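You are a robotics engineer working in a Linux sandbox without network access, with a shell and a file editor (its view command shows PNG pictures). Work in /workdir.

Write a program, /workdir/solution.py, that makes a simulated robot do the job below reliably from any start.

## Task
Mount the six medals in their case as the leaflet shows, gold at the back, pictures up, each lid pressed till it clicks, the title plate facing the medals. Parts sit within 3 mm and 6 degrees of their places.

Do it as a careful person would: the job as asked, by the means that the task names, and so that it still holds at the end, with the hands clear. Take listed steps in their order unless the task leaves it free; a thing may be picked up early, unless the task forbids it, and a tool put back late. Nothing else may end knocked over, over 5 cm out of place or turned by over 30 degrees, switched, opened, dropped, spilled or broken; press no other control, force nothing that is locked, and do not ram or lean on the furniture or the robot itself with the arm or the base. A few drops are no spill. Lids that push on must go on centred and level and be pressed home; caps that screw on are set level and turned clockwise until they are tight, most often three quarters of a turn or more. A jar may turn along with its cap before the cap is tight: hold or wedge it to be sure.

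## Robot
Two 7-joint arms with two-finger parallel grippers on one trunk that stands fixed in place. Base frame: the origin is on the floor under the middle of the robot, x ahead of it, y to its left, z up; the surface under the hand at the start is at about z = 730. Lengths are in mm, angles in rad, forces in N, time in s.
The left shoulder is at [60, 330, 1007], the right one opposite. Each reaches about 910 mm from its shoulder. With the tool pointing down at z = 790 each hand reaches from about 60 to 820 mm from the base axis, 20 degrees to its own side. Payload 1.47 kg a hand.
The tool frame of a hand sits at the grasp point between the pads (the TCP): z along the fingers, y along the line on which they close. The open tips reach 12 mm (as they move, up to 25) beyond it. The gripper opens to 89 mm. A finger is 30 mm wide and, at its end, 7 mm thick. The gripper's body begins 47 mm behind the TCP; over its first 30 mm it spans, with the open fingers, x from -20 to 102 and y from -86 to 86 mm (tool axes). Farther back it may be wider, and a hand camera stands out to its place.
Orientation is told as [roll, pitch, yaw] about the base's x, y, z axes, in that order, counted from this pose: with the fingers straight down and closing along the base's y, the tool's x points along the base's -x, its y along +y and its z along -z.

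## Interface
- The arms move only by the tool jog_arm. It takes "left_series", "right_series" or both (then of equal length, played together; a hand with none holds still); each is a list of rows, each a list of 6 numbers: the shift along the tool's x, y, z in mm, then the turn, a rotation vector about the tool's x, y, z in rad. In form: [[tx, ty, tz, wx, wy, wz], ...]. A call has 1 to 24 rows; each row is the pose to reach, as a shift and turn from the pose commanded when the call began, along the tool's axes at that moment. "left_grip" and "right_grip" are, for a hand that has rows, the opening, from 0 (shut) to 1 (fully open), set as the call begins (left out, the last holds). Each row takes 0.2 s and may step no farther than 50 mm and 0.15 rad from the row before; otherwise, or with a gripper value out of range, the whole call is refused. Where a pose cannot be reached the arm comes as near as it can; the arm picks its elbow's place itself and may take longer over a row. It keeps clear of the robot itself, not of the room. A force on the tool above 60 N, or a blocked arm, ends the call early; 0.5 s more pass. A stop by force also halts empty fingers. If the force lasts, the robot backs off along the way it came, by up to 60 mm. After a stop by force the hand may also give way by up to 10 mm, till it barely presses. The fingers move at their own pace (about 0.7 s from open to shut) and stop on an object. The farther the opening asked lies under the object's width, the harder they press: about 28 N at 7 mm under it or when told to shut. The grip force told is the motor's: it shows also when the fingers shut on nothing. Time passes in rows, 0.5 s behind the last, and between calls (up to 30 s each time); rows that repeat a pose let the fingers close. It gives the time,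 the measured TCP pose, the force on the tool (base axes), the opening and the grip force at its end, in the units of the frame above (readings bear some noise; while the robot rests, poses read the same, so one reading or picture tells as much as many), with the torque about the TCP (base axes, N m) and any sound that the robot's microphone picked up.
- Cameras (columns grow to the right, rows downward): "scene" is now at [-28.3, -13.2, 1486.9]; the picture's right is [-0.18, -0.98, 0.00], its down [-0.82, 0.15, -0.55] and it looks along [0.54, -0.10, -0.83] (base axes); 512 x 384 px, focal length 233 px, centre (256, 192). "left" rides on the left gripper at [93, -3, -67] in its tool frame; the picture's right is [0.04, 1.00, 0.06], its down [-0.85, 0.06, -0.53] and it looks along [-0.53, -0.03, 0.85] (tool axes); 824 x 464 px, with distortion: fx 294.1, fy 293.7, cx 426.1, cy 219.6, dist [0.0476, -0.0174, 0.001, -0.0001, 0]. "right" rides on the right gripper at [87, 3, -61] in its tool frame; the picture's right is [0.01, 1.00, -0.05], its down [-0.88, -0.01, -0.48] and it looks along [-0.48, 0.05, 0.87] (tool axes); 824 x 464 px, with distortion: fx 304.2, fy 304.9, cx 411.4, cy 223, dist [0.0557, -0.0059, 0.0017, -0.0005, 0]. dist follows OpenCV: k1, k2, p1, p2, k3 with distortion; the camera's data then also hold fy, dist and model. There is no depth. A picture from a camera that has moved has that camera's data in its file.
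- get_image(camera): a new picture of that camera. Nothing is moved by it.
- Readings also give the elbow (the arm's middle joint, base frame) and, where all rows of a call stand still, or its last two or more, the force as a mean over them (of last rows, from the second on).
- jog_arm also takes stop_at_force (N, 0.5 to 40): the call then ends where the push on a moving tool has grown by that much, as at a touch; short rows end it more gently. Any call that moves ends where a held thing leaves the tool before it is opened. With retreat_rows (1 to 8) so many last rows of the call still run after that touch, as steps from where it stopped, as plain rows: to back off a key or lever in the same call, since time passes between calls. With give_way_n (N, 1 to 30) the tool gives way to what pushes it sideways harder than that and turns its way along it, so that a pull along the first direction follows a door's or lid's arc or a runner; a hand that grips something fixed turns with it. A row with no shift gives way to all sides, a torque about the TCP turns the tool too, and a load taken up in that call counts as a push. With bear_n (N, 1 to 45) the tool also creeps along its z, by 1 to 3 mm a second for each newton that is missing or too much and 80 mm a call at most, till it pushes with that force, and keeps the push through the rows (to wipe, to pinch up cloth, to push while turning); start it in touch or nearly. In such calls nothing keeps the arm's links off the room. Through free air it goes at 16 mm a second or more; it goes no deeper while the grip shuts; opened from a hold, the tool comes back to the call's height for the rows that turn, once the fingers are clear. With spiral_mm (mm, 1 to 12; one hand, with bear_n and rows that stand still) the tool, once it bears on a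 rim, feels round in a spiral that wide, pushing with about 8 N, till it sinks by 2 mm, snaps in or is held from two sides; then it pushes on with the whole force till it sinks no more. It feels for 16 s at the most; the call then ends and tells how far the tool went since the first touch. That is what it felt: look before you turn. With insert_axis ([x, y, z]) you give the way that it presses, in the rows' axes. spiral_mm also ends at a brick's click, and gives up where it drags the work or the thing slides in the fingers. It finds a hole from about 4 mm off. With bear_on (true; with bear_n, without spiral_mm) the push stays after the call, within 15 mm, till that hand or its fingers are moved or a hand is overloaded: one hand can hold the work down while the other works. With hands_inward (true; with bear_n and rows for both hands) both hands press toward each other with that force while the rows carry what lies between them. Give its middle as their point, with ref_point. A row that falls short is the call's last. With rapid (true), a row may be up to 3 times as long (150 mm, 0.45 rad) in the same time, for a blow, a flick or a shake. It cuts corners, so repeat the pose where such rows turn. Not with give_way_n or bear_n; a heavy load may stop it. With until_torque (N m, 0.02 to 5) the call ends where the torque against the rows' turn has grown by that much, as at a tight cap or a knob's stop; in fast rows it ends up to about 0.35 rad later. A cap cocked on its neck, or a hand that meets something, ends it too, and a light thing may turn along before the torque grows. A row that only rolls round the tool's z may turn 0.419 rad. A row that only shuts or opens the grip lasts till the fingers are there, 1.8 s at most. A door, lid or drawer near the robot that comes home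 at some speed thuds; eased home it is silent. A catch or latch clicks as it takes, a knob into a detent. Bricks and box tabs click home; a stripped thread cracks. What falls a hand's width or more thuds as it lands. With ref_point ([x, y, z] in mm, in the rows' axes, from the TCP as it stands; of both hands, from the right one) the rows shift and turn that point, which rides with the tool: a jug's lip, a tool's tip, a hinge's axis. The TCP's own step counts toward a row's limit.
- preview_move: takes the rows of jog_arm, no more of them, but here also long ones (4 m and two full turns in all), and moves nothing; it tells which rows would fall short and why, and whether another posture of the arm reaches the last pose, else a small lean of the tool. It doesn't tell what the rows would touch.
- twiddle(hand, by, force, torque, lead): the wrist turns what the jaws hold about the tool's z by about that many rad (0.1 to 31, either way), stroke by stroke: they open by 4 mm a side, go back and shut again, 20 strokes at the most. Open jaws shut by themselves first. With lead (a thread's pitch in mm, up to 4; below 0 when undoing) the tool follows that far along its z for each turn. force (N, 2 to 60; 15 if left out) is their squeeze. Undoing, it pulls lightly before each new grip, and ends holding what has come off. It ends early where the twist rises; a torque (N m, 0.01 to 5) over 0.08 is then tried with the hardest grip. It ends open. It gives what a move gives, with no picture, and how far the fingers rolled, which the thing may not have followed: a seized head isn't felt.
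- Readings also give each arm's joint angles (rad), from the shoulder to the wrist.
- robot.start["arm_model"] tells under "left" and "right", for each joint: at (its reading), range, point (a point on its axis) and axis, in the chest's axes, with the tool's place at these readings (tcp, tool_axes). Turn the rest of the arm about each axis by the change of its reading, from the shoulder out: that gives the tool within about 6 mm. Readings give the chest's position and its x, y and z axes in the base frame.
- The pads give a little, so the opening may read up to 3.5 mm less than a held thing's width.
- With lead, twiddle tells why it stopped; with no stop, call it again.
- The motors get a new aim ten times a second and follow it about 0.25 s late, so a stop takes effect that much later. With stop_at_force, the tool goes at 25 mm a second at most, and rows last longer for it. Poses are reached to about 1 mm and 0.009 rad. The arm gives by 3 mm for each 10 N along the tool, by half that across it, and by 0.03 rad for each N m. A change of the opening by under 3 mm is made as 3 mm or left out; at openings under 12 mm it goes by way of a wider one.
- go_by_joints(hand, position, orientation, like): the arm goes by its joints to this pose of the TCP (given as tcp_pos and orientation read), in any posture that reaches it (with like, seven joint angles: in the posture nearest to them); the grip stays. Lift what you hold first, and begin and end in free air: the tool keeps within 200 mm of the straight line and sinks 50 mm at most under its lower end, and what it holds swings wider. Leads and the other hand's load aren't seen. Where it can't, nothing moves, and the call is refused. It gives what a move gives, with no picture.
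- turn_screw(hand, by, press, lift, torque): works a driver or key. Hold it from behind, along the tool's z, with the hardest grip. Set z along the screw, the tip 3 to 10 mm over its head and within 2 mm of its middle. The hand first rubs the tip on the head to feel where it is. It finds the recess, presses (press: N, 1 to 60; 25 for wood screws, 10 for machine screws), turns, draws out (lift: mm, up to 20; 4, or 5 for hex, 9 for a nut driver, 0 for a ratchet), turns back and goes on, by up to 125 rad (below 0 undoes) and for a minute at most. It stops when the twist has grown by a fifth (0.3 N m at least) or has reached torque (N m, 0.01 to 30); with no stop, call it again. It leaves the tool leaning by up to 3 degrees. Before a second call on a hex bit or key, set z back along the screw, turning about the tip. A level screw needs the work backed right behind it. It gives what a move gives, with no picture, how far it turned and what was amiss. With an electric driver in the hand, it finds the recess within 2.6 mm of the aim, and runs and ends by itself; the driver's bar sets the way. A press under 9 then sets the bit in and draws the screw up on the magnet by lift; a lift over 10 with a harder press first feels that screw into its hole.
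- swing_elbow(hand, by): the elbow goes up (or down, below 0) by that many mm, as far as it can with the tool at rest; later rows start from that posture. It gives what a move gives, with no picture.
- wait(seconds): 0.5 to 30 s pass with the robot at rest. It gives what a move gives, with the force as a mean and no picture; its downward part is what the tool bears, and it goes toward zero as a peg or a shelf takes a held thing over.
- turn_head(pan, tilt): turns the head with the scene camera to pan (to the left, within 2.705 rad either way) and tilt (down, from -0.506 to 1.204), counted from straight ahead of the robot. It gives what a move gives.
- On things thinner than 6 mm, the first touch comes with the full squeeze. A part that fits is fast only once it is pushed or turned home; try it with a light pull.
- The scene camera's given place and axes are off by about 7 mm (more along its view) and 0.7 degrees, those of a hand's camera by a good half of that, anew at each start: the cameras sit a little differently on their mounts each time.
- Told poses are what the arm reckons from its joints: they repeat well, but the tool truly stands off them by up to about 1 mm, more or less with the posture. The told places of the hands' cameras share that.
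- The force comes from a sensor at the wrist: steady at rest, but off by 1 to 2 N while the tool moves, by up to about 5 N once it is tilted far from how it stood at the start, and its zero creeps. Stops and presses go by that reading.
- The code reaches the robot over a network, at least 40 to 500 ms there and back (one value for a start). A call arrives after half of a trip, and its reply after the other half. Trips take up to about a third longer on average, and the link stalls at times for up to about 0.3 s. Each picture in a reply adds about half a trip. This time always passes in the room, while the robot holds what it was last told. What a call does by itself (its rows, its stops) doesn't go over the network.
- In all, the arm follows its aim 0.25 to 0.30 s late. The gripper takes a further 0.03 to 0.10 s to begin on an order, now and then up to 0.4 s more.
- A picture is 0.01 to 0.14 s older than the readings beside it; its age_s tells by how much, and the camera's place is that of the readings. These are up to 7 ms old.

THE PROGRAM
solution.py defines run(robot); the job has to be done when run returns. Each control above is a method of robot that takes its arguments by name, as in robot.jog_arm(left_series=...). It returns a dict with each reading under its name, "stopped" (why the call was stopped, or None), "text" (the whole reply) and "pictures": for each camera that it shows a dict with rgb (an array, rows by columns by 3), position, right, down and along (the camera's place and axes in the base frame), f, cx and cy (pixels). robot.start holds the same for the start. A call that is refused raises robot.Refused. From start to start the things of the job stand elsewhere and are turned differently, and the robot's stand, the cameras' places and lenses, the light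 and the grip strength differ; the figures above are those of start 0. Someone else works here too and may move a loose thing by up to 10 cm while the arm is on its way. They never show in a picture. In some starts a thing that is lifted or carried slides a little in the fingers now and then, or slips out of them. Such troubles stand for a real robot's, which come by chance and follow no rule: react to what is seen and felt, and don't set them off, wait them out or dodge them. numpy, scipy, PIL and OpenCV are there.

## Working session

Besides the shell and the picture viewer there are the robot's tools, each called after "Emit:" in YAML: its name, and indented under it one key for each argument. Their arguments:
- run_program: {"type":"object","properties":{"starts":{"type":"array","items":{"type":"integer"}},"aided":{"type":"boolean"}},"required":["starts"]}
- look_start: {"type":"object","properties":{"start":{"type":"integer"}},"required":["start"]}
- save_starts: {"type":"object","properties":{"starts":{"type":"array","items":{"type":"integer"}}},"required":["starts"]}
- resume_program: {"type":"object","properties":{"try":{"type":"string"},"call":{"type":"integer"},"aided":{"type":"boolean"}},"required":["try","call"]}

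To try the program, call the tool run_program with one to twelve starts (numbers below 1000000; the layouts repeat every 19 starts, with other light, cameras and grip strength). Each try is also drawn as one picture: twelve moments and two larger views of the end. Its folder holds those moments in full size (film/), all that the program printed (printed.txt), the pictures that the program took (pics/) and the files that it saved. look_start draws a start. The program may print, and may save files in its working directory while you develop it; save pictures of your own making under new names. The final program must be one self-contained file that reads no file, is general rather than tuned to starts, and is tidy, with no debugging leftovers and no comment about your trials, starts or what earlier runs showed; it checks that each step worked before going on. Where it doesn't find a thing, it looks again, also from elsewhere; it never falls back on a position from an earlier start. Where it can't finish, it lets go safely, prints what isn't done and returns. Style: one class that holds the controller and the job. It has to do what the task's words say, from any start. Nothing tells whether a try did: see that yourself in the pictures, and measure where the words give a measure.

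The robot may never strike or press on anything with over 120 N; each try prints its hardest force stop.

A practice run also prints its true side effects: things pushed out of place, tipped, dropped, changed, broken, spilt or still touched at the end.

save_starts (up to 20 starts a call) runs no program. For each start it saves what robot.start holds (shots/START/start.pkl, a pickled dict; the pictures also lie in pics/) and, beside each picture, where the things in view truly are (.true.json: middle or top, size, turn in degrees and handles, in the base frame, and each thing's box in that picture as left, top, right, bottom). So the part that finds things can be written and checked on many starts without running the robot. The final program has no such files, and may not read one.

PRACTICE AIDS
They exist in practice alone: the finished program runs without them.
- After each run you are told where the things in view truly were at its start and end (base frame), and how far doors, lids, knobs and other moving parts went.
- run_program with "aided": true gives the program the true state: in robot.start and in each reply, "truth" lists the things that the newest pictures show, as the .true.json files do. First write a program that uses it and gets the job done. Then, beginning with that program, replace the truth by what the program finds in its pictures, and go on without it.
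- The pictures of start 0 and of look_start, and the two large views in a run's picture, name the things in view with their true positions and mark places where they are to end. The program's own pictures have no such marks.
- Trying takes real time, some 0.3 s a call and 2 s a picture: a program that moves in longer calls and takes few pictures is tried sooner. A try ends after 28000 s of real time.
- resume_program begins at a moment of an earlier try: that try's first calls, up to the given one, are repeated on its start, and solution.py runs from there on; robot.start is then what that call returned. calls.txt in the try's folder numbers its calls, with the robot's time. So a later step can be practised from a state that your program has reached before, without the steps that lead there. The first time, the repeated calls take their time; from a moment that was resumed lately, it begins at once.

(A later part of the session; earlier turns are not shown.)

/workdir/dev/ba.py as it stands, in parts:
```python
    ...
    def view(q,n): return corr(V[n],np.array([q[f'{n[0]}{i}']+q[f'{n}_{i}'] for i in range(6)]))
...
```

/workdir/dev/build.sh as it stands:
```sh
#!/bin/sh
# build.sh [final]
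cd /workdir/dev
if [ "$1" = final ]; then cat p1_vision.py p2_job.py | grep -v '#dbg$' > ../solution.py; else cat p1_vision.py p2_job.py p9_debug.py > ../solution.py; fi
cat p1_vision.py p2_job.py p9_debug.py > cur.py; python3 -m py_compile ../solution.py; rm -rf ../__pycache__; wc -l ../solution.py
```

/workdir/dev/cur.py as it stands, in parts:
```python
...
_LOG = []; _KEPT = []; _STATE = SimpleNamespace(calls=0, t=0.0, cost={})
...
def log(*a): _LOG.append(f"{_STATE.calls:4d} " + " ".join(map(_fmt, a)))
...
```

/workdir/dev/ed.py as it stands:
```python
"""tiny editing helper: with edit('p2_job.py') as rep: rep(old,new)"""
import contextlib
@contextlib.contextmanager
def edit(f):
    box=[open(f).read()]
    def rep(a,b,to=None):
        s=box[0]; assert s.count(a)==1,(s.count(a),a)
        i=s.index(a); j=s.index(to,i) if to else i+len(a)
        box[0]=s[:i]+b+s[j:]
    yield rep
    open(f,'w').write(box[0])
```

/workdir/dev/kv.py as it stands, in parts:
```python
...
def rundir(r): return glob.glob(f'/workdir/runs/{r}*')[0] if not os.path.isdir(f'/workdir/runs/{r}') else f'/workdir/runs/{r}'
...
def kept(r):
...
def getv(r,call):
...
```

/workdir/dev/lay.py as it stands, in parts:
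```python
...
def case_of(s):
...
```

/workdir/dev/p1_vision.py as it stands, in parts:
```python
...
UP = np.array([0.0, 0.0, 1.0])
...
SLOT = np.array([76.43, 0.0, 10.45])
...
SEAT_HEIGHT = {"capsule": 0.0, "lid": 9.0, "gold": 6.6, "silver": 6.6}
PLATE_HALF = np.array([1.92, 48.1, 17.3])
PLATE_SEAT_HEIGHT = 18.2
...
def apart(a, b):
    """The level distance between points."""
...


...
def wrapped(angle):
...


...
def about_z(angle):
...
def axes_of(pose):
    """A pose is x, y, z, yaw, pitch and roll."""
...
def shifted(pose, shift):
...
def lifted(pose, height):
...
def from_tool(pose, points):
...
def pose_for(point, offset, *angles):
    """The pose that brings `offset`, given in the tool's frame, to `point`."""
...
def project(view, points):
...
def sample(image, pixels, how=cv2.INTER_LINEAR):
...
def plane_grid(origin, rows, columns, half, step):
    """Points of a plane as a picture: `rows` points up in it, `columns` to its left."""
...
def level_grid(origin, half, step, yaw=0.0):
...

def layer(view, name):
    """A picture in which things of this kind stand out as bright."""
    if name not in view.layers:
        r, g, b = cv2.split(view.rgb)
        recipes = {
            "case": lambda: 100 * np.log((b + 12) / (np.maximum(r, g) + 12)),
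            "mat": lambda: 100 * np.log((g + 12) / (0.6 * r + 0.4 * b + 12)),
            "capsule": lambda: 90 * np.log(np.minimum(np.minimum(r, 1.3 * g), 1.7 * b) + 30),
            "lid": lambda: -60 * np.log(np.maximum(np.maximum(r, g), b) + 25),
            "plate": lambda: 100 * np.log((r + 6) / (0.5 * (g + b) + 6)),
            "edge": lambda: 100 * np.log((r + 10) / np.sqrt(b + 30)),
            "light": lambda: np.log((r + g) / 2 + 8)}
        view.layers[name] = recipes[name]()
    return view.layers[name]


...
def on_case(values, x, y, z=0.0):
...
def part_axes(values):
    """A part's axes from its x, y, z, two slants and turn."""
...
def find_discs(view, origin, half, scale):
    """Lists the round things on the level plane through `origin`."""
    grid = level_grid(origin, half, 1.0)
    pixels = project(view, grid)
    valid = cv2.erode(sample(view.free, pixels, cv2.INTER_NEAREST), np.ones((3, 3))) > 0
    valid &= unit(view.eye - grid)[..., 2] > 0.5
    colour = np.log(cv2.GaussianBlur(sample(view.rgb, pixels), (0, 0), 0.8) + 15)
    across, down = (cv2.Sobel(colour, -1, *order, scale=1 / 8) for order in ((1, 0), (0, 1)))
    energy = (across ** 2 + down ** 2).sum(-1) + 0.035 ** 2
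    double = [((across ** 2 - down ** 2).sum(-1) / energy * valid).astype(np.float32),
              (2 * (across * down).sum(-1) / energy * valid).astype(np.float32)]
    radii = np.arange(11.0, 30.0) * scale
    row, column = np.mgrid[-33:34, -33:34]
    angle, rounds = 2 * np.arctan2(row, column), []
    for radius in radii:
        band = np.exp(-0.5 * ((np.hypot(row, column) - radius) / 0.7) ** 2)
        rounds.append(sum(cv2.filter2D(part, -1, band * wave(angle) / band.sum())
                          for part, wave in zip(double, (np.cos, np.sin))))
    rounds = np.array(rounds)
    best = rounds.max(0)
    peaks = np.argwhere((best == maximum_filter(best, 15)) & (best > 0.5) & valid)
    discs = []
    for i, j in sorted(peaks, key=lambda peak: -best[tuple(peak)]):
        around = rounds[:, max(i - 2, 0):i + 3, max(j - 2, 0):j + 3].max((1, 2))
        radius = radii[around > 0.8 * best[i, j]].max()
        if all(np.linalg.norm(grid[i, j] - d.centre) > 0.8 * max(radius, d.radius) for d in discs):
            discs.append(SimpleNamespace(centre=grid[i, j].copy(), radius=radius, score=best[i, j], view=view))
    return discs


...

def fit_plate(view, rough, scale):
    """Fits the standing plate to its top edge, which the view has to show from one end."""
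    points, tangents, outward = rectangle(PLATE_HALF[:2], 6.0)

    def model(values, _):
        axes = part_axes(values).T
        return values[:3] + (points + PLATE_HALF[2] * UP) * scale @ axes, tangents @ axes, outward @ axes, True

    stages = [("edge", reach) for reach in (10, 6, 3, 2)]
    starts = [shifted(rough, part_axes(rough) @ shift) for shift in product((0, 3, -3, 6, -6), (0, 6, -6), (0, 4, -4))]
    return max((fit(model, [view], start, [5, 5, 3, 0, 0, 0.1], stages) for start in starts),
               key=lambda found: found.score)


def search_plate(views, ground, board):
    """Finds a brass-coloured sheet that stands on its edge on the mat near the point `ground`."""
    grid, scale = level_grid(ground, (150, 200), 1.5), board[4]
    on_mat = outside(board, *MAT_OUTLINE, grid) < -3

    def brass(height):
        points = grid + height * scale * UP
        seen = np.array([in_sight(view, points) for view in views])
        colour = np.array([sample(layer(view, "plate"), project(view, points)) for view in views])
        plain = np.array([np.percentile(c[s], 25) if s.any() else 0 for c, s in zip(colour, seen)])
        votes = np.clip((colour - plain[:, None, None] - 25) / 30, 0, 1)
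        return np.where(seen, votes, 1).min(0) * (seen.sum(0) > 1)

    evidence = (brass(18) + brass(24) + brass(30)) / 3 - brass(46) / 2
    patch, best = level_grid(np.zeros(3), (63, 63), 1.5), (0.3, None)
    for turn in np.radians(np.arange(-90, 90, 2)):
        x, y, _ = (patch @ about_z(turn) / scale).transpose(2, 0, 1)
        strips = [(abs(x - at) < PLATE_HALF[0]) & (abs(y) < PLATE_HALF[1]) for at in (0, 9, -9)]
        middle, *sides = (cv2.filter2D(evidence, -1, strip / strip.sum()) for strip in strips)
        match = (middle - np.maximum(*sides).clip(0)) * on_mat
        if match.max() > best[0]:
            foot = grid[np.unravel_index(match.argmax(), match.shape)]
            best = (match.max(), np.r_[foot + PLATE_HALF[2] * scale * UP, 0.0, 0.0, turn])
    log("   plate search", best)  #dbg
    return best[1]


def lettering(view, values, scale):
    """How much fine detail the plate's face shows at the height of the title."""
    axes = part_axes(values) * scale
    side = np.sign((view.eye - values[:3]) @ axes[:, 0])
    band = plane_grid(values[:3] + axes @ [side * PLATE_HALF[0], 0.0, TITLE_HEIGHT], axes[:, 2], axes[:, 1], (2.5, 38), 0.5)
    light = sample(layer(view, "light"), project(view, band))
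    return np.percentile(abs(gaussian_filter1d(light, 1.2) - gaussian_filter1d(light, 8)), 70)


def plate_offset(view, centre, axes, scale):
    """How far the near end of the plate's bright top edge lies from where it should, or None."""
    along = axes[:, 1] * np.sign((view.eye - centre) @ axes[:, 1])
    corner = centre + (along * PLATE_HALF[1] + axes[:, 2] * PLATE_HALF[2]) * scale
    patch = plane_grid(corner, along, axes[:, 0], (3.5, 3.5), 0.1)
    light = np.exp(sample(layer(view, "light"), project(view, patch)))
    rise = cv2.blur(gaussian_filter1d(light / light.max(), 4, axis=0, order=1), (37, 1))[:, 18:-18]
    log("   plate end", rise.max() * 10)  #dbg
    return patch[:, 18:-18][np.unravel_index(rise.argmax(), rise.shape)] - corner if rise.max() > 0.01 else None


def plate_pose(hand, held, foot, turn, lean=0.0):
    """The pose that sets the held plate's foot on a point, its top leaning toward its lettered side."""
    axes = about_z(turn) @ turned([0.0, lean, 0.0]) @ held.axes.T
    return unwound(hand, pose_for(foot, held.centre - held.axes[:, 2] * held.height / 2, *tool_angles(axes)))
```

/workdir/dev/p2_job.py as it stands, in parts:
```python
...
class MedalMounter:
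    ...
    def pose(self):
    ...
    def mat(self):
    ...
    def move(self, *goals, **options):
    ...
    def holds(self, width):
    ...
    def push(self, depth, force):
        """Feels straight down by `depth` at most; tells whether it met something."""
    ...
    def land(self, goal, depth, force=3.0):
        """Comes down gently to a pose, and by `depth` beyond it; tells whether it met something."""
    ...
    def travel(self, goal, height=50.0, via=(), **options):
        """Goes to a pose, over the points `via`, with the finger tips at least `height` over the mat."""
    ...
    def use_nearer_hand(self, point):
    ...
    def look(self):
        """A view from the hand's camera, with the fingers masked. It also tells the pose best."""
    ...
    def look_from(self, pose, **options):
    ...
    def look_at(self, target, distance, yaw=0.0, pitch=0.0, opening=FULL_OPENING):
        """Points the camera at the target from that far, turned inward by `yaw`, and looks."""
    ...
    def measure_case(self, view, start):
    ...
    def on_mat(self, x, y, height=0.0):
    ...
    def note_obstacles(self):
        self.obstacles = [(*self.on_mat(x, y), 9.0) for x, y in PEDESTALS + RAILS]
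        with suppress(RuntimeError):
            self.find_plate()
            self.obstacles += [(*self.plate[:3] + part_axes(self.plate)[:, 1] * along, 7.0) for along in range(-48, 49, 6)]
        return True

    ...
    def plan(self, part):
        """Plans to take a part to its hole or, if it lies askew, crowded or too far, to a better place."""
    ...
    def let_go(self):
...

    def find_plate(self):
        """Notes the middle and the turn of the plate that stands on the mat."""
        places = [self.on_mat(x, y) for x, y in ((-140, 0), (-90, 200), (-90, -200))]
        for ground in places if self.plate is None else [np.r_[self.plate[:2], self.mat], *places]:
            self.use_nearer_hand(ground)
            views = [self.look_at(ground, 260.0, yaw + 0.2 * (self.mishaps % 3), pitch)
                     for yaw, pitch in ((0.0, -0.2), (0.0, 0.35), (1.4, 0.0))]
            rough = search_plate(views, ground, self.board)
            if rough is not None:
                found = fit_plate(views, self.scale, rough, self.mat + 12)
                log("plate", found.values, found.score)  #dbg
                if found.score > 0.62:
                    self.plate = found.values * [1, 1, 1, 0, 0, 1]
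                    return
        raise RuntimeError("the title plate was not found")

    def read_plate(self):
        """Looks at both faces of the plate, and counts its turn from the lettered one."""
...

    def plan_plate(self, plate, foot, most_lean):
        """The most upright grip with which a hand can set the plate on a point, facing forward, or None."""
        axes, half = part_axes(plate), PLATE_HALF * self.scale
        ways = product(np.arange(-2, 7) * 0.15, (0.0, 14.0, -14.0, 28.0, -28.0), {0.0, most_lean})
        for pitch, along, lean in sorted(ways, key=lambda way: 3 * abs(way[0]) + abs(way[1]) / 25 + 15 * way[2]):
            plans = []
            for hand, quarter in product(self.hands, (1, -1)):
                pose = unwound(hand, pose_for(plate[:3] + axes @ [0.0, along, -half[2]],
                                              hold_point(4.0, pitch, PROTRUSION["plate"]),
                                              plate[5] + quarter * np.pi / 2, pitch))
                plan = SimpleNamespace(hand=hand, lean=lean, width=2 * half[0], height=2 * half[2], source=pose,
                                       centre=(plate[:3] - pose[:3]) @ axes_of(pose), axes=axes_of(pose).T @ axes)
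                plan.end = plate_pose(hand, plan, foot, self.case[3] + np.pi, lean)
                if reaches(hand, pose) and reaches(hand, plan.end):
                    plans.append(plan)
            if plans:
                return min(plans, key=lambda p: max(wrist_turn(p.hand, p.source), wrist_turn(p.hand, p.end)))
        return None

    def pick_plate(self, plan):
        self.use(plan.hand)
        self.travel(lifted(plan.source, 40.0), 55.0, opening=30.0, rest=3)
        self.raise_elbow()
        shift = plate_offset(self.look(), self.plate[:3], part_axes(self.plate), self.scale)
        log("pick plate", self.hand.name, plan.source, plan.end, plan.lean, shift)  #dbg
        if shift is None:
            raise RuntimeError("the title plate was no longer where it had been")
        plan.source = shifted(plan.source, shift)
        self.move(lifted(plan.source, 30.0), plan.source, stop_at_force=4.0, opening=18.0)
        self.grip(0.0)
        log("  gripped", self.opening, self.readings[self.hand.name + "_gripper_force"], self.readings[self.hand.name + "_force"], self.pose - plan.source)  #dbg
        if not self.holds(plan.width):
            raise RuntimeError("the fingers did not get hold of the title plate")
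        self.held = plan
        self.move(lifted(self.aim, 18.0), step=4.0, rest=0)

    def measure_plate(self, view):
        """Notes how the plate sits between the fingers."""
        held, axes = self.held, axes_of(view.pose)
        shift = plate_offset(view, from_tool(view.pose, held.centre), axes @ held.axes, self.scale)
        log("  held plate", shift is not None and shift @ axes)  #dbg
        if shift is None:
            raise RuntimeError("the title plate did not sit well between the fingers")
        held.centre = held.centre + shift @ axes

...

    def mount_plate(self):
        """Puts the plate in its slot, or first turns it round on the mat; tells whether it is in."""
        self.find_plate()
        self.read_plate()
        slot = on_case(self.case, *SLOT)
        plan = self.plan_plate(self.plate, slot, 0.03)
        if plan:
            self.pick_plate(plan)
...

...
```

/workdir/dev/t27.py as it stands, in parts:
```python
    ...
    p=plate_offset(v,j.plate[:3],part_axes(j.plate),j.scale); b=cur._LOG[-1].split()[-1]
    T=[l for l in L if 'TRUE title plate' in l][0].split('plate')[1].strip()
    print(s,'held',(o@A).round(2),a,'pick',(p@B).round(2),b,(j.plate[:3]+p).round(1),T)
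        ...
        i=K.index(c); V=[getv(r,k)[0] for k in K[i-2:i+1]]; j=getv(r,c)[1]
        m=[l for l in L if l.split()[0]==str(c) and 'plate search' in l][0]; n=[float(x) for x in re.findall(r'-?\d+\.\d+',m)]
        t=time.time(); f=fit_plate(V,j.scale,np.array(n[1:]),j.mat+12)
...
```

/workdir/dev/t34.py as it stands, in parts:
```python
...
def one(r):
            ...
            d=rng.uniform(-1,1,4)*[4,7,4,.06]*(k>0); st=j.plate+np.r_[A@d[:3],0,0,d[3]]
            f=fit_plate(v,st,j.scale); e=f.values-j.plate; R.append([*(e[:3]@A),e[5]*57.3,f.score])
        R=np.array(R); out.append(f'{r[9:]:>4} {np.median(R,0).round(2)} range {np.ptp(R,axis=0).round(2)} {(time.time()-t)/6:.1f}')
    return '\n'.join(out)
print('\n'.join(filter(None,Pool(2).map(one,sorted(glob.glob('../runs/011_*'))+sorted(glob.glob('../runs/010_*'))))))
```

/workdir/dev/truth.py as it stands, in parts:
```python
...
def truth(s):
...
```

```bash
cd /workdir/dev && python3 - <<'E'
from ed import edit
with edit('p1_vision.py') as rep:
    rep('def fit_plate(', '''def fit_plate(view, rough, scale):
    """Measures the standing plate on its top edge, seen from over one end; the edge's length tells its height."""
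    half = PLATE_HALF * scale
    options = []
    for turn in rough[5] + np.arange(-0.12, 0.12, 0.005):
        across, along, _ = about_z(turn).T
        patch = plane_grid(rough[:3] + half[2] * UP, along * 10, across, (4.4, 14), 0.2)
        strip = cv2.blur(sample(layer(view, "brass"), project(view, patch)), (15, 1))
        ridge = np.tanh((strip[:, 20:-20] - np.maximum(strip[:, 3:-37], strip[:, 37:-3])).clip(0)).mean(0)
        options.append((ridge.max(), turn, patch[len(patch) // 2, 20 + ridge.argmax()], across, along))
    contrast, turn, middle, across, along = max(options, key=lambda option: option[0])
    line = plane_grid(middle, along * np.sign((view.eye - middle) @ along), across, (66, 1), 0.2)
    change = gaussian_filter1d(np.log(sample(view.rgb, project(view, line)).mean(1) + 15), 3, axis=0, order=1)
    near, far = np.indices((len(line), len(line)))
    ends = change[near, 0] * np.linalg.norm(change, axis=1)[far] * (abs((far - near) * 0.1 / half[1] - 1) < 0.05)
    near, far = line[list(np.unravel_index(ends.argmax(), ends.shape))].mean(1)
    log("   plate edge", contrast, np.sqrt(ends.max()) * 100)  #dbg
    if contrast < 0.1 or ends.max() < 0.02 ** 2:
        return None
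    top = view.eye + ((near + far) / 2 - view.eye) * 2 * half[1] / apart(near, far)
    return np.r_[top - half[2] * UP, 0.0, 0.0, turn]


''', 'def search_plate(')
    rep('''            "edge": lambda: 100 * np.log((r + 10) / np.sqrt(b + 30)),''','''            "brass": lambda: np.log((r + 10) / (b + 30) ** 0.3),''')
E
./build.sh; sed -i 's/e=f.values-j.plate; R.append(\[\*(e\[:3\]@A),e\[5\]\*57.3,f.score\])/e=(f if f is not None else st*0)-j.plate; R.append([*(e[:3]@A),e[5]*57.3,*map(float,cur._LOG[-1].split()[-2:])])/' t34.py; OMP_NUM_THREADS=1 python3 t34.py
```

```text
1617 ../solution.py
 104 [-1.23  1.86 -0.01  0.82  0.66  7.04] range [0.08 0.12 0.18 0.2  0.03 0.16] 0.0
 104 [ 1.27 -0.34 -1.11  0.39  0.49  5.08] range [0.17 0.11 0.37 0.29 0.02 0.23] 0.0
  16 [ 0.58  1.16  0.89 -1.17  0.41 11.89] range [0.18 0.29 0.29 0.22 0.03 0.34] 0.0
  39 [ 1.31 -0.43  0.91 -4.26  0.42  8.84] range [0.38 0.35 0.33 0.78 0.04 2.  ] 0.0
  40 [-0.59 -1.12  0.81 -0.04  0.39  9.07] range [0.14 0.23 0.27 0.2  0.02 0.17] 0.0
  41 [-0.65 -1.    0.95 -0.3   0.52  7.17] range [0.17 0.27 0.35 0.21 0.02 0.13] 0.0
  43 [-2.04 -1.07  1.03 -0.3   0.66  5.98] range [0.16 0.24 0.25 0.21 0.02 0.2 ] 0.0
  45 [-0.42 -0.3   1.07  0.24  0.5   5.83] range [0.17 0.15 0.27 0.2  0.02 0.08] 0.0
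  48 [-0.53 -0.21  0.04 -0.66  0.5   3.76] range [ 0.15 24.01  3.27  0.26  0.01  2.05] 0.0
  51 [-0.25 -0.84  0.64 -0.09  0.5   8.34] range [0.2  0.16 0.2  0.26 0.04 0.22] 0.0
  52 [ 0.04 -1.32  1.21  0.12  0.36  8.8 ] range [0.15 0.36 0.32 0.3  0.05 0.2 ] 0.0
  56 [-0.21  0.93  0.92 -0.82  0.25  5.32] range [0.23 0.28 0.3  0.3  0.01 0.38] 0.0
  63 [-0.78 -0.95  0.07 -0.32  0.7  11.91] range [0.1  0.19 0.24 0.22 0.03 0.29] 0.0
   0 [ 0.02 -0.4   0.27  0.33  0.4   9.25] range [0.16 0.24 0.25 0.3  0.03 0.05] 0.0
  11 [ 0.83 -0.18  0.56  0.26  0.53  8.47] range [10.86  0.45  0.95  0.56  0.01  5.89] 0.0
  12 [ 0.42  0.42  0.62 -0.09  0.23  9.1 ] range [0.14 0.24 0.29 0.32 0.01 0.23] 0.0
  13 [ 0.37 -1.52  1.15 -0.45  0.48  2.32] range [0.18 0.28 0.3  0.31 0.05 0.31] 0.0
  14 [ 1.25  1.06  1.63 -0.24  0.57  7.24] range [0.1  0.14 0.29 0.3  0.03 0.07] 0.0
  15 [ 0.24  0.38  0.98 -0.59  0.66 10.09] range [0.15 0.31 0.41 0.21 0.03 0.23] 0.0
  17 [ 0.05 -0.9   1.23  1.1   0.45  7.78] range [0.05 0.13 0.19 0.2  0.04 0.11] 0.0
  18 [ 1.71 -6.06  1.05  1.12  0.45  9.77] range [0.16 0.17 0.18 0.22 0.02 0.44] 0.0
   2 [ 0.75 -0.45 -0.31 -1.19  0.31  6.02] range [1.14 2.98 2.35 2.11 0.01 3.69] 0.0
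   4 [0.19 1.16 1.53 0.24 0.66 7.35] range [0.16 0.17 0.13 0.2  0.04 0.17] 0.0
   8 [ 0.54  1.61  1.06 -1.73  0.42  6.6 ] range [0.14 0.27 0.19 0.21 0.03 0.3 ] 0.0
```

```bash
cd /workdir/dev && python3 - <<'E'
from ed import edit
with edit('p1_vision.py') as rep:
    rep('        strip = cv2.blur(sample(layer(view, "brass")', '''        slope = np.tanh(60 * gaussian_filter1d(sample(layer(view, "brass"), project(view, patch)), 2, order=1))
        ridge = (slope[:, :-20] - slope[:, 20:]).mean(0) / 2
        options.append((ridge.max(), turn, patch[len(patch) // 2, 10 + ridge.argmax()], across, along))
    contrast, turn, middle, across, along = max(options, key=lambda option: option[0])
    line = plane_grid(middle, along * np.sign((view.eye - middle) @ along), across, (66, 1), 0.2)
    colour = sample(view.rgb, project(view, line)).mean(1)
    change = gaussian_filter1d(colour, 3, axis=0, order=1) / gaussian_filter1d(colour + 30, 15, axis=0)
''', '    near, far = np.indices')
    rep('(4.4, 14)','(4.4, 12)')
E
./build.sh; OMP_NUM_THREADS=1 python3 t34.py
```

```text
1618 ../solution.py
 104 [-1.    1.82 -0.21  0.41  1.    6.42] range [0.24 0.12 0.23 0.32 0.07 0.12] 0.0
 104 [ 0.74 -0.56 -0.89  0.18  1.    3.78] range [0.21 0.16 0.27 0.58 0.04 0.39] 0.0
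  16 [ 0.97  1.05  0.79 -1.26  0.98  9.93] range [0.39 0.32 0.35 0.68 0.08 0.3 ] 0.0
  39 [ 2.26 -0.84  1.11 -3.17  1.    8.75] range [0.18 0.3  0.33 0.39 0.01 0.64] 0.0
  40 [-0.41 -1.12  0.77 -0.09  1.    7.95] range [0.12 0.27 0.3  0.31 0.   0.3 ] 0.0
  41 [-0.45 -1.03  0.96 -0.09  1.    6.65] range [0.16 0.26 0.29 0.6  0.02 0.57] 0.0
  43 [-1.68 -1.37  1.33  0.12  1.    4.89] range [0.09 0.43 0.39 0.56 0.   0.41] 0.0
  45 [-0.23 -0.25  1.02  0.26  1.    5.45] range [0.34 0.12 0.13 0.5  0.   0.15] 0.0
  48 [-0.18 -0.33  0.3  -0.04  1.    3.68] range [0.13 0.32 0.41 0.4  0.   0.06] 0.0
  51 [ 0.   -0.82  0.57  0.77  0.94  6.6 ] range [0.35 0.16 0.19 0.6  0.04 0.82] 0.0
  52 [ 0.05 -0.96  0.96 -0.02  0.94  7.44] range [0.15 0.35 0.27 0.39 0.09 0.19] 0.0
  56 [-0.03  0.87  0.84 -0.01  0.99  6.07] range [0.24 0.26 0.27 0.46 0.06 0.52] 0.0
  63 [-0.67 -0.63 -0.16 -0.1   1.    9.74] range [0.34 0.26 0.21 0.59 0.01 0.73] 0.0
   0 [-0.27 -0.34  0.19 -0.17  0.86  8.05] range [0.15 0.13 0.16 0.34 0.06 0.22] 0.0
  11 [ 0.59 -0.19  0.58  0.33  1.    7.88] range [0.21 0.12 0.41 0.56 0.02 0.18] 0.0
  12 [0.32 0.52 0.77 0.19 1.   7.7 ] range [0.2  0.23 0.18 0.26 0.06 0.31] 0.0
  13 [ 0.25 -1.47  0.95 -0.94  0.97  2.06] range [428.57 227.   754.33 192.44   0.06   0.17] 0.0
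  14 [ 0.88  1.05  1.56 -0.09  1.    6.28] range [0.21 0.09 0.3  0.6  0.04 0.2 ] 0.0
  15 [ 0.12  0.34  0.85 -0.31  1.    8.68] range [0.43 0.2  0.26 1.44 0.06 0.84] 0.0
  17 [-0.36 -0.54  0.79  1.27  0.94  6.33] range [0.2  0.25 0.34 0.34 0.04 0.21] 0.0
  18 [ 0.52 -6.09  1.05 -0.59  0.9   9.25] range [0.13 0.15 0.18 0.39 0.03 0.76] 0.0
   2 [ 0.01  0.19  0.21 -0.07  1.    6.82] range [0.13 0.2  0.31 0.58 0.08 0.3 ] 0.0
   4 [0.01 1.14 1.49 0.04 1.   6.45] range [0.25 0.24 0.24 0.55 0.04 0.73] 0.0
   8 [-0.62  1.38  0.85  0.08  0.98  6.82] range [0.14 0.13 0.08 0.72 0.07 0.4 ] 0.0
```

```bash
cd /workdir/dev && sed -i 's/np.tanh(60 \* gaussian/np.tanh(25 * gaussian/; s/if contrast < 0.1 or ends.max() < 0.02 \*\* 2/if contrast < 0.62 or ends.max() < 0.01 ** 2/' p1_vision.py && ./build.sh && OMP_NUM_THREADS=1 python3 t34.py | cut -c1-85 | paste - - ; python3 - <<'E'
from lay import *
R=[]
for s in range(19):
    c=case_of(s); t=[t for t in truth(s) if 'plate' in t['name']][0]; R.append([*(np.array(t['size'])/c[4]),(t['centre'][2]-c[2])/c[4]])
print(np.mean(R,0),np.std(R,0))
E
grep -h calibrated ../runs/011_*/log.txt | awk '{print $14}' | paste - - | tr '\n' ';'; cd /workdir/dev; python3 -c "
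from lay import *
print([round(case_of(s%19)[4],3) for s in (104,16,39,40,41,43,45,48,51,52,56,63)])"
```

```text
1618 ../solution.py
 104 [-1.01  1.82 -0.21  0.41  0.97  6.42] range [0.1  0.12 0.23 0.3  0.07 0.03] 0.0	 104 [ 0.75 -0.56 -0.89  0.11  0.96  3.75] range [0.15 0.16 0.27 0.29 0.04 0.17] 0.0
  16 [ 0.93  1.06  0.79 -1.19  0.93 10.02] range [0.17 0.31 0.35 0.37 0.07 0.11] 0.0	  39 [ 2.25 -0.87  1.13 -2.91  0.92  8.96] range [0.12 0.23 0.25 0.2  0.01 0.3 ] 0.0
  40 [-0.41 -1.12  0.81  0.04  0.98  7.97] range [0.09 0.23 0.27 0.27 0.01 0.13] 0.0	  41 [-0.4  -1.03  0.96 -0.04  0.97  6.68] range [0.12 0.26 0.29 0.2  0.02 0.27] 0.0
  43 [-1.67 -1.21  1.2  -0.04  0.96  5.03] range [0.09 0.39 0.39 0.4  0.02 0.29] 0.0	  45 [-0.05 -0.27  1.03  0.53  0.95  5.4 ] range [0.18 0.27 0.34 0.4  0.01 0.13] 0.0
  48 [-0.03 -0.33  0.29 -0.04  0.94  3.74] range [0.19 0.25 0.32 0.4  0.01 0.12] 0.0	  51 [ 0.22 -0.82  0.59 -0.3   0.87  6.57] range [0.13 0.18 0.27 0.67 0.05 0.42] 0.0
  52 [ 0.23 -1.07  0.96  0.56  0.79  7.26] range [0.11 0.32 0.24 0.37 0.08 0.33] 0.0	  56 [-0.09  0.93  0.92 -0.09  0.92  5.9 ] range [0.19 0.23 0.3  0.31 0.07 0.36] 0.0
  63 [-0.58 -0.63 -0.16  0.12  0.98  9.54] range [0.3  0.28 0.21 0.56 0.02 0.54] 0.0	   0 [-0.18 -0.35  0.19 -0.3   0.74  7.96] range [0.23 0.13 0.16 0.71 0.05 0.65] 0.0
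  11 [ 0.4  -0.18  0.58  0.26  0.96  7.86] range [0.12 0.12 0.41 0.22 0.03 0.07] 0.0	  12 [0.26 0.52 0.77 0.12 0.92 7.83] range [0.13 0.23 0.18 0.3  0.08 0.38] 0.0
  13 [ 0.15 -1.43  1.04 -0.62  0.93  2.03] range [0.1  0.17 0.22 0.4  0.06 0.19] 0.0	  14 [ 0.85  1.05  1.56 -0.17  0.98  6.23] range [0.1  0.08 0.3  0.32 0.05 0.1 ] 0.0
  15 [ 0.07  0.35  0.91 -0.32  0.98  8.68] range [0.19 0.21 0.29 0.22 0.06 0.05] 0.0	  17 [-0.36 -0.56  0.83  0.82  0.86  6.5 ] range [0.07 0.12 0.15 0.2  0.05 0.09] 0.0
  18 [ 0.49 -6.09  1.   -0.82  0.78  8.82] range [0.47 0.23 0.29 0.59 0.03 1.91] 0.0	   2 [ 0.02  0.22  0.26 -0.01  0.94  6.86] range [0.08 0.2  0.29 0.37 0.08 0.16] 0.0
   4 [0.01 1.16 1.53 0.04 0.99 6.45] range [0.1  0.17 0.13 0.27 0.04 0.32] 0.0	   8 [-0.45  1.35  0.84  0.24  0.88  6.96] range [0.22 0.31 0.24 0.2  0.07 0.4 ] 0.0
[96.938  4.076 35.066 -0.154] [0.393 0.077 0.279 0.451]
1.009	1.003;0.957	0.953;1.005	1.004;0.959	0.958;0.966	0.968;0.975	0.973;0.999	0.998;0.961	0.963;0.978	0.976;0.994	0.993;0.969	0.970;0.962	0.962;[np.float64(1.004), np.float64(0.954), np.float64(1.004), np.float64(0.962), np.float64(0.969), np.float64(0.969), np.float64(0.999), np.float64(0.962), np.float64(0.969), np.float64(0.99), np.float64(0.969), np.float64(0.962)]
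```

```bash
cd /workdir/dev && python3 - <<'E'
from ed import edit
with edit('p1_vision.py') as rep:
    rep('PLATE_HALF = np.array([1.92, 48.1, 17.3])','PLATE_HALF = np.array([2.0, 48.5, 17.5])')
    rep('''    """Finds a brass-coloured sheet that stands on its edge on the mat near the point `ground`."""''','''    """Lists the likeliest places, on the mat near `ground`, of a brass sheet that stands on its edge."""''')
    rep('    patch, best = level_grid(np.zeros(3), (63, 63), 1.5), (0.3, None)','''    patch, turns, matches = level_grid(np.zeros(3), (63, 63), 1.5), np.radians(np.arange(-90, 90, 2)), []
    for turn in turns:
        x, y, _ = (patch @ about_z(turn) / scale).transpose(2, 0, 1)
        strips = [(abs(x - at) < PLATE_HALF[0]) & (abs(y) < PLATE_HALF[1]) for at in (0, 9, -9)]
        middle, *sides = (cv2.filter2D(evidence, -1, strip / strip.sum()) for strip in strips)
        matches.append((middle - np.maximum(*sides).clip(0)) * on_mat)
    best, which = np.max(matches, axis=0), np.argmax(matches, axis=0)
    log("   plate search", [(best[at], grid[at], turns[which[at]]) for at in peaks_of(best, 21, 0.15)[:3]])  #dbg
    return [np.r_[grid[at] + PLATE_HALF[2] * scale * UP, 0.0, 0.0, turns[which[at]]]
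            for at in peaks_of(best, 21, 0.15)[:3]]


''','def lettering(')
    rep('def plate_offset(','''def plate_offset(view, centre, axes, scale):
    """How far the outermost corner of a held plate, at the end that its y points to, lies from where it should."""
    end = centre + axes[:, 1] * PLATE_HALF[1] * scale
    corner = end - axes[:, 2] * PLATE_HALF[2] * scale * np.sign((view.eye - end) @ axes[:, 1] - 18)
    patch = plane_grid(corner, axes[:, 1], axes[:, 0], (3.5, 3.0), 0.1)
    light = np.exp(sample(layer(view, "light"), project(view, patch)))
    rise = cv2.blur(gaussian_filter1d(light / light.max(), 4, axis=0, order=1), (39, 1))[:, 20:-20]
    log("   plate end", rise.max() * 10)  #dbg
    return (patch[:, 20:-20][np.unravel_index(rise.argmax(), rise.shape)] - corner) * (rise.max() > 0.008)


''','def plate_pose(')
    rep('''    peaks = np.argwhere((best == maximum_filter(best, 15)) & (best > 0.5) & valid)
    discs = []
    for i, j in sorted(peaks, key=lambda peak: -best[tuple(peak)]):
''','''    discs = []
    for i, j in peaks_of(best * valid, 15, 0.5):
''')
    rep('''def layer(view, name):''','''def peaks_of(image, size, least):
    """The rows and columns of an image's peaks, the highest first."""
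    peaks = np.argwhere((image == maximum_filter(image, size)) & (image > least))
    return sorted(map(tuple, peaks), key=lambda at: -image[at])


def layer(view, name):''')
with edit('p2_job.py') as rep:
    rep('    def find_plate(','''    def plate_candidates(self):
        """Yields where the plate was last seen, then what looks like it on the mat."""
        if self.plate is not None:
            yield self.plate
        for x, y in ((-140, 0), (-90, 200), (-90, -200)):
            self.use_nearer_hand(self.on_mat(x, y))
            ground = self.on_mat(x, y)
            views = [self.look_at(ground, 260.0, yaw + 0.2 * (self.mishaps % 3), pitch)
                     for yaw, pitch in ((0.0, -0.2), (0.0, 0.35), (1.4, 0.0))]
            yield from search_plate(views, ground, self.board)

    def find_plate(self):
        """Notes the middle of the plate that stands on the mat, and which way its lettered face looks."""
        for rough in self.plate_candidates():
            self.use_nearer_hand(rough)
            above = np.r_[rough[:3] + 64 * UP, wrapped(2 * rough[5]) / 2 + self.hand.side * np.pi / 2, 0.0, 0.0]
            plate = fit_plate(self.look_from(above, opening=44.0), rough, self.scale)
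            log("plate", rough, plate)  #dbg
            if plate is None:
                continue
            asides = [about_z(plate[5]) @ [x, 0.0, -6.0] + about_z(above[3]) @ [60.0, 0.0, 0.0] for x in (85.0, -85.0)]
            details = [lettering(self.look_from(shifted(above, aside)), plate, self.scale) for aside in asides]
            log("   lettering", np.array(details) * 100)  #dbg
            if max(details) > 2 * min(details) + 0.015:
                self.plate = np.r_[plate[:5], plate[5] + np.pi * np.argmax(details)]
                return
        raise RuntimeError("the title plate was not found")

''','    def plan_plate(')
    rep('''        shift = plate_offset(self.look(), self.plate[:3], part_axes(self.plate), self.scale)
''','''        plate = fit_plate(self.look(), self.plate, self.scale)
        log("pick plate", self.hand.name, plan.source, plan.end, plan.lean, plate is not None and plate - self.plate)  #dbg
        if plate is None:
            raise RuntimeError("the title plate was no longer where it had been")
        plan.source = pose_for(plate[:3], plan.centre, plan.source[3] + plate[5] - self.plate[5], plan.source[4])
''','        self.move(lifted(plan.source, 30.0)')
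    rep('    def measure_plate(','''    def slot_pose(self, across=0.0, along=0.0):
        """The pose that sets the held plate's foot on the slot's mouth, or so far off it."""
        mouth = on_case(self.case, *(SLOT + [across, along, 0.0]))
        return plate_pose(self.hand, self.held, mouth, self.case[3] + np.pi, self.held.lean)

    def feel_plate(self):
        """Sets the plate down beside the slot, to note how far it stands out of the fingers."""
        self.measure_case(self.look(), self.case)
        goal = self.slot_pose(across=-4.5)
        if not self.land(lifted(goal, 2.0), 8.0):
            raise RuntimeError("the title plate did not meet the rim of its slot")
        log("  felt plate", goal - self.pose)  #dbg
        self.held.centre = self.held.centre + (goal[2] - self.pose[2]) * UP @ axes_of(goal)
        self.move(lifted(self.aim, 4.0), lifted(self.slot_pose(), 10.0), rest=3)

    def measure_plate(self):
        """Notes where the slot is and where the plate's end lies between the fingers."""
        view = self.look()
        held, axes = self.held, axes_of(view.pose)
        self.measure_case(view, self.case)
        outward = [1, np.sign(held.axes[0, 1]), 1]
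        shift = plate_offset(view, from_tool(view.pose, held.centre), axes @ held.axes * outward, self.scale)
        log("  held plate", shift @ axes)  #dbg
        held.centre = held.centre + shift @ axes * [1, 0, 1]

    def insert_plate(self):
        """Lowers the plate into its slot, feeling for it to either side if it meets the rim."""
        self.travel(lifted(self.held.end, 16.0), 62.0, [on_case(self.case, -90.0, 0.0)], rest=3)
        self.feel_plate()
        for nudge in product((0.0, 0.5, -0.5), (0.0, 0.6, -0.6, 1.2, -1.2, 1.9, -1.9)):
            self.measure_plate()
            goal = self.slot_pose(*nudge)
            self.land(goal, 14.0)
            log("  landed plate", goal - self.pose, self.readings[self.hand.name + "_force"], self.readings[self.hand.name + "_torque"])  #dbg
            if goal[2] - self.pose[2] > 3:
                self.push(12.0, 8.0)
                log("  pushed plate", goal - self.pose, self.readings[self.hand.name + "_force"])  #dbg
            if goal[2] - self.pose[2] > 6 or not self.holds(self.held.width):
                self.let_go()
                return
            self.move(lifted(self.aim, 10.0), rest=3)
        raise RuntimeError("the title plate did not go into its slot")

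    def plate_is_seated(self):
        """Tells whether the title shows over the slot, on the side of the medals."""
        seat = np.r_[on_case(self.case, SLOT[0], 0.0, PLATE_SEAT_HEIGHT), 0.0, 0.0, self.case[3] + np.pi]
        view = self.look_at(seat[:3], 190.0, 0.0, -0.15)
        log("  plate seated?", lettering(view, seat, self.scale))  #dbg
        return lettering(view, seat, self.scale) > 0.04

''','    def mount_plate(')
    rep('''        self.find_plate()
        self.read_plate()
''','''        self.find_plate()
''')
E
./build.sh; cat > t35.py <<'E'
from kv import *
import re
for r in sorted(glob.glob('../runs/011_*'))+sorted(glob.glob('../runs/010_*')):
    r=os.path.basename(r); L=open(rundir(r)+'/log.txt').readlines(); o=r[9:]+' '
    for c in [int(l.split()[0]) for l in L if 'held plate' in l][:1]:
        v,j,h=getv(r,c); H=j.held; A=axes_of(v.pose)
        s=plate_offset(v,from_tool(v.pose,H.centre),A@H.axes*[1,np.sign(H.axes[0,1]),1],j.scale); o+=f'{(s@A).round(1)} {cur._LOG[-1].split()[-1]}'
    T=[float(x) for x in re.findall(r'-?\d+\.\d+',[l for l in L if 'TRUE title plate' in l][0])]
    K=sorted(kept(r))
    for c in [int(l.split()[0]) for l in L if 'plate search' in l][:2]:
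        i=K.index(c); V=[getv(r,k)[0] for k in K[i-2:i+1]]; j=getv(r,c)[1]; v=V[0]; d=v.axes[2]; g=v.eye+d*(j.mat-v.eye[2])/d[2]
        P=search_plate(V,g,j.board); sc=re.findall(r'\(np.float\d+\(([\d.]+)',cur._LOG[-1])
        o+=' | '+' '.join(f'({float(k):.2f} d{apart(p,T):.0f} a{(np.degrees(p[5])-T[3])%180-90:.0f})' for p,k in zip(P,sc))
    print(o)
E
python3 t35.py
```

```text
1632 ../solution.py
104  | (0.53 d1 a1) (0.20 d171 a-7) (0.15 d105 a85) | (0.31 d13 a-17) (0.26 d132 a75) (0.23 d171 a-71)
16 [-0.8 -0.3  0.1] 0.22 | (0.72 d2 a0) (0.22 d185 a0) | (0.69 d5 a0)
39 [ 0.1 -0.5  0. ] 0.33 | (0.58 d2 a4) (0.19 d186 a0) | (0.75 d9 a2) (0.75 d8 a2) (0.75 d6 a2)
40 [-1.2  0.2 -0. ] 0.34 | (0.81 d5 a-2) (0.21 d203 a-4) (0.16 d149 a-4) | (0.91 d0 a0)
41 [-0.8  0.3 -0. ] 0.24 | (0.79 d3 a1) (0.27 d225 a7) (0.27 d227 a7) | (0.68 d1 a-1) (0.16 d21 a3)
43 [ 0.9  0.  -0. ] 0.26 | (0.59 d2 a0) (0.21 d192 a2) (0.21 d194 a2) | (0.56 d3 a2) (0.47 d396 a-88) (0.47 d396 a-88)
45 [-0.8 -0.4 -0. ] 0.35 | (0.61 d3 a-1) (0.17 d183 a-3) (0.16 d164 a5) | (0.54 d4 a-1)
48 [-1.   1.   0.1] 0.17 | (0.73 d1 a2) (0.23 d56 a18) (0.22 d208 a20) | (0.78 d1 a0) (0.24 d27 a14)
51 [-0.9 -0.7  0. ] 0.31 | (0.78 d4 a0) (0.22 d38 a-12) (0.21 d214 a-12) | (0.72 d4 a0) (0.18 d35 a-14)
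52 [-0.7 -0.6  0.2] 0.17 | (0.51 d3 a0) (0.18 d110 a-10) (0.17 d187 a-10) | (0.51 d2 a0) (0.17 d25 a-6)
56 [-1.2 -0.4 -0. ] 0.19 | (0.74 d1 a0) (0.17 d90 a0) (0.16 d199 a0) | (0.70 d1 a0)
63 [ 0.1  0.8 -0. ] 0.16 | (0.54 d14 a3) (0.19 d99 a-7) | (0.65 d5 a1)
0 [-0.6  1.   0. ] 0.22 | (0.72 d1 a-3) (0.23 d174 a19) (0.16 d32 a13) | (0.73 d2 a-3)
11 [-0.6 -0.  -0.3] 0.19 | (0.56 d0 a1) (0.43 d33 a1) (0.27 d180 a-3) | (0.53 d2 a1)
12 [-0.2  0.3 -0. ] 0.28 | (0.71 d1 a-1) (0.19 d186 a-5) | (0.66 d2 a-3)
13 [ 0.4  0.4 -0. ] 0.33 | (0.60 d2 a2) (0.36 d32 a-12) (0.36 d31 a-12) | (0.58 d4 a0) (0.34 d35 a-14)
14 [-0.7  0.2 -0.3] 0.39 | (0.58 d2 a2) (0.17 d195 a-16) | (0.55 d2 a0)
15 [0. 0. 0.] 0.35 | (0.67 d2 a1) | (0.63 d1 a1)
16  | (0.79 d3 a0) (0.22 d186 a0)
17 [-3.  -0.3  0. ] 0.25 | (0.72 d1 a-3) (0.18 d190 a9) (0.16 d145 a-69) | (0.73 d2 a-3)
18 [0. 0. 0.] 0.05 | (0.80 d3 a2) (0.22 d201 a0) (0.22 d202 a0) | (0.82 d2 a2)
2 [-1.1  0.4 -0. ] 0.16 | (0.63 d9 a-2) (0.24 d204 a-4) (0.16 d86 a-4) | (0.70 d0 a2)
4 [ 0.   0.8 -0. ] 0.31 | (0.54 d1 a-1) (0.25 d61 a5) | (0.52 d2 a-1)
8 [ 0.  -0.8  0. ] 0.18 | (0.86 d2 a1) (0.25 d200 a5) (0.25 d198 a5) | (0.78 d3 a1)
```

```bash
cd /workdir && ls dev && wc -l dev/p1_vision.py dev/p2_job.py dev/p9_debug.py solution.py && cat dev/build.sh
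```

```text
ba.py
base.py
build.sh
cal_005_start1.pkl
cal_005_start16.pkl
cal_005_start9.pkl
cur.py
dims.py
ed.py
faces.pkl
geo.py
ident.pkl
kin.py
kv.py
lay.py
lg.sh
m.png
m1.png
mont.py
p1_v008.bak
p1_v009.bak
p1_v010.bak
p1_v011.bak
p1_vision.py
p2_job.py
p2_v008.bak
p2_v009.bak
p2_v010.bak
p2_v011.bak
p9_debug.py
pictures.txt
st.py
t1.py
t10.py
t11.py
t12.py
t13.py
t14.py
t15.py
t16.py
t17.py
t18.py
t19.py
t2.py
t20.py
t21.pkl
t21.py
t22.py
t23.py
t24.py
t25.py
t26.py
t27.py
t28.py
t29.py
t3.py
t30.py
t31.py
t32.py
t33.py
t34.py
t35.py
t4.py
t5.py
t6.py
t7.py
t8.py
t9.py
truth.py
zoom.py
   734 dev/p1_vision.py
   851 dev/p2_job.py
    47 dev/p9_debug.py
  1632 solution.py
  3264 total
#!/bin/sh
# build.sh [final]
cd /workdir/dev
if [ "$1" = final ]; then cat p1_vision.py p2_job.py | grep -v '#dbg$' > ../solution.py; else cat p1_vision.py p2_job.py p9_debug.py > ../solution.py; fi
cat p1_vision.py p2_job.py p9_debug.py > cur.py; python3 -m py_compile ../solution.py; rm -rf ../__pycache__; wc -l ../solution.py
```

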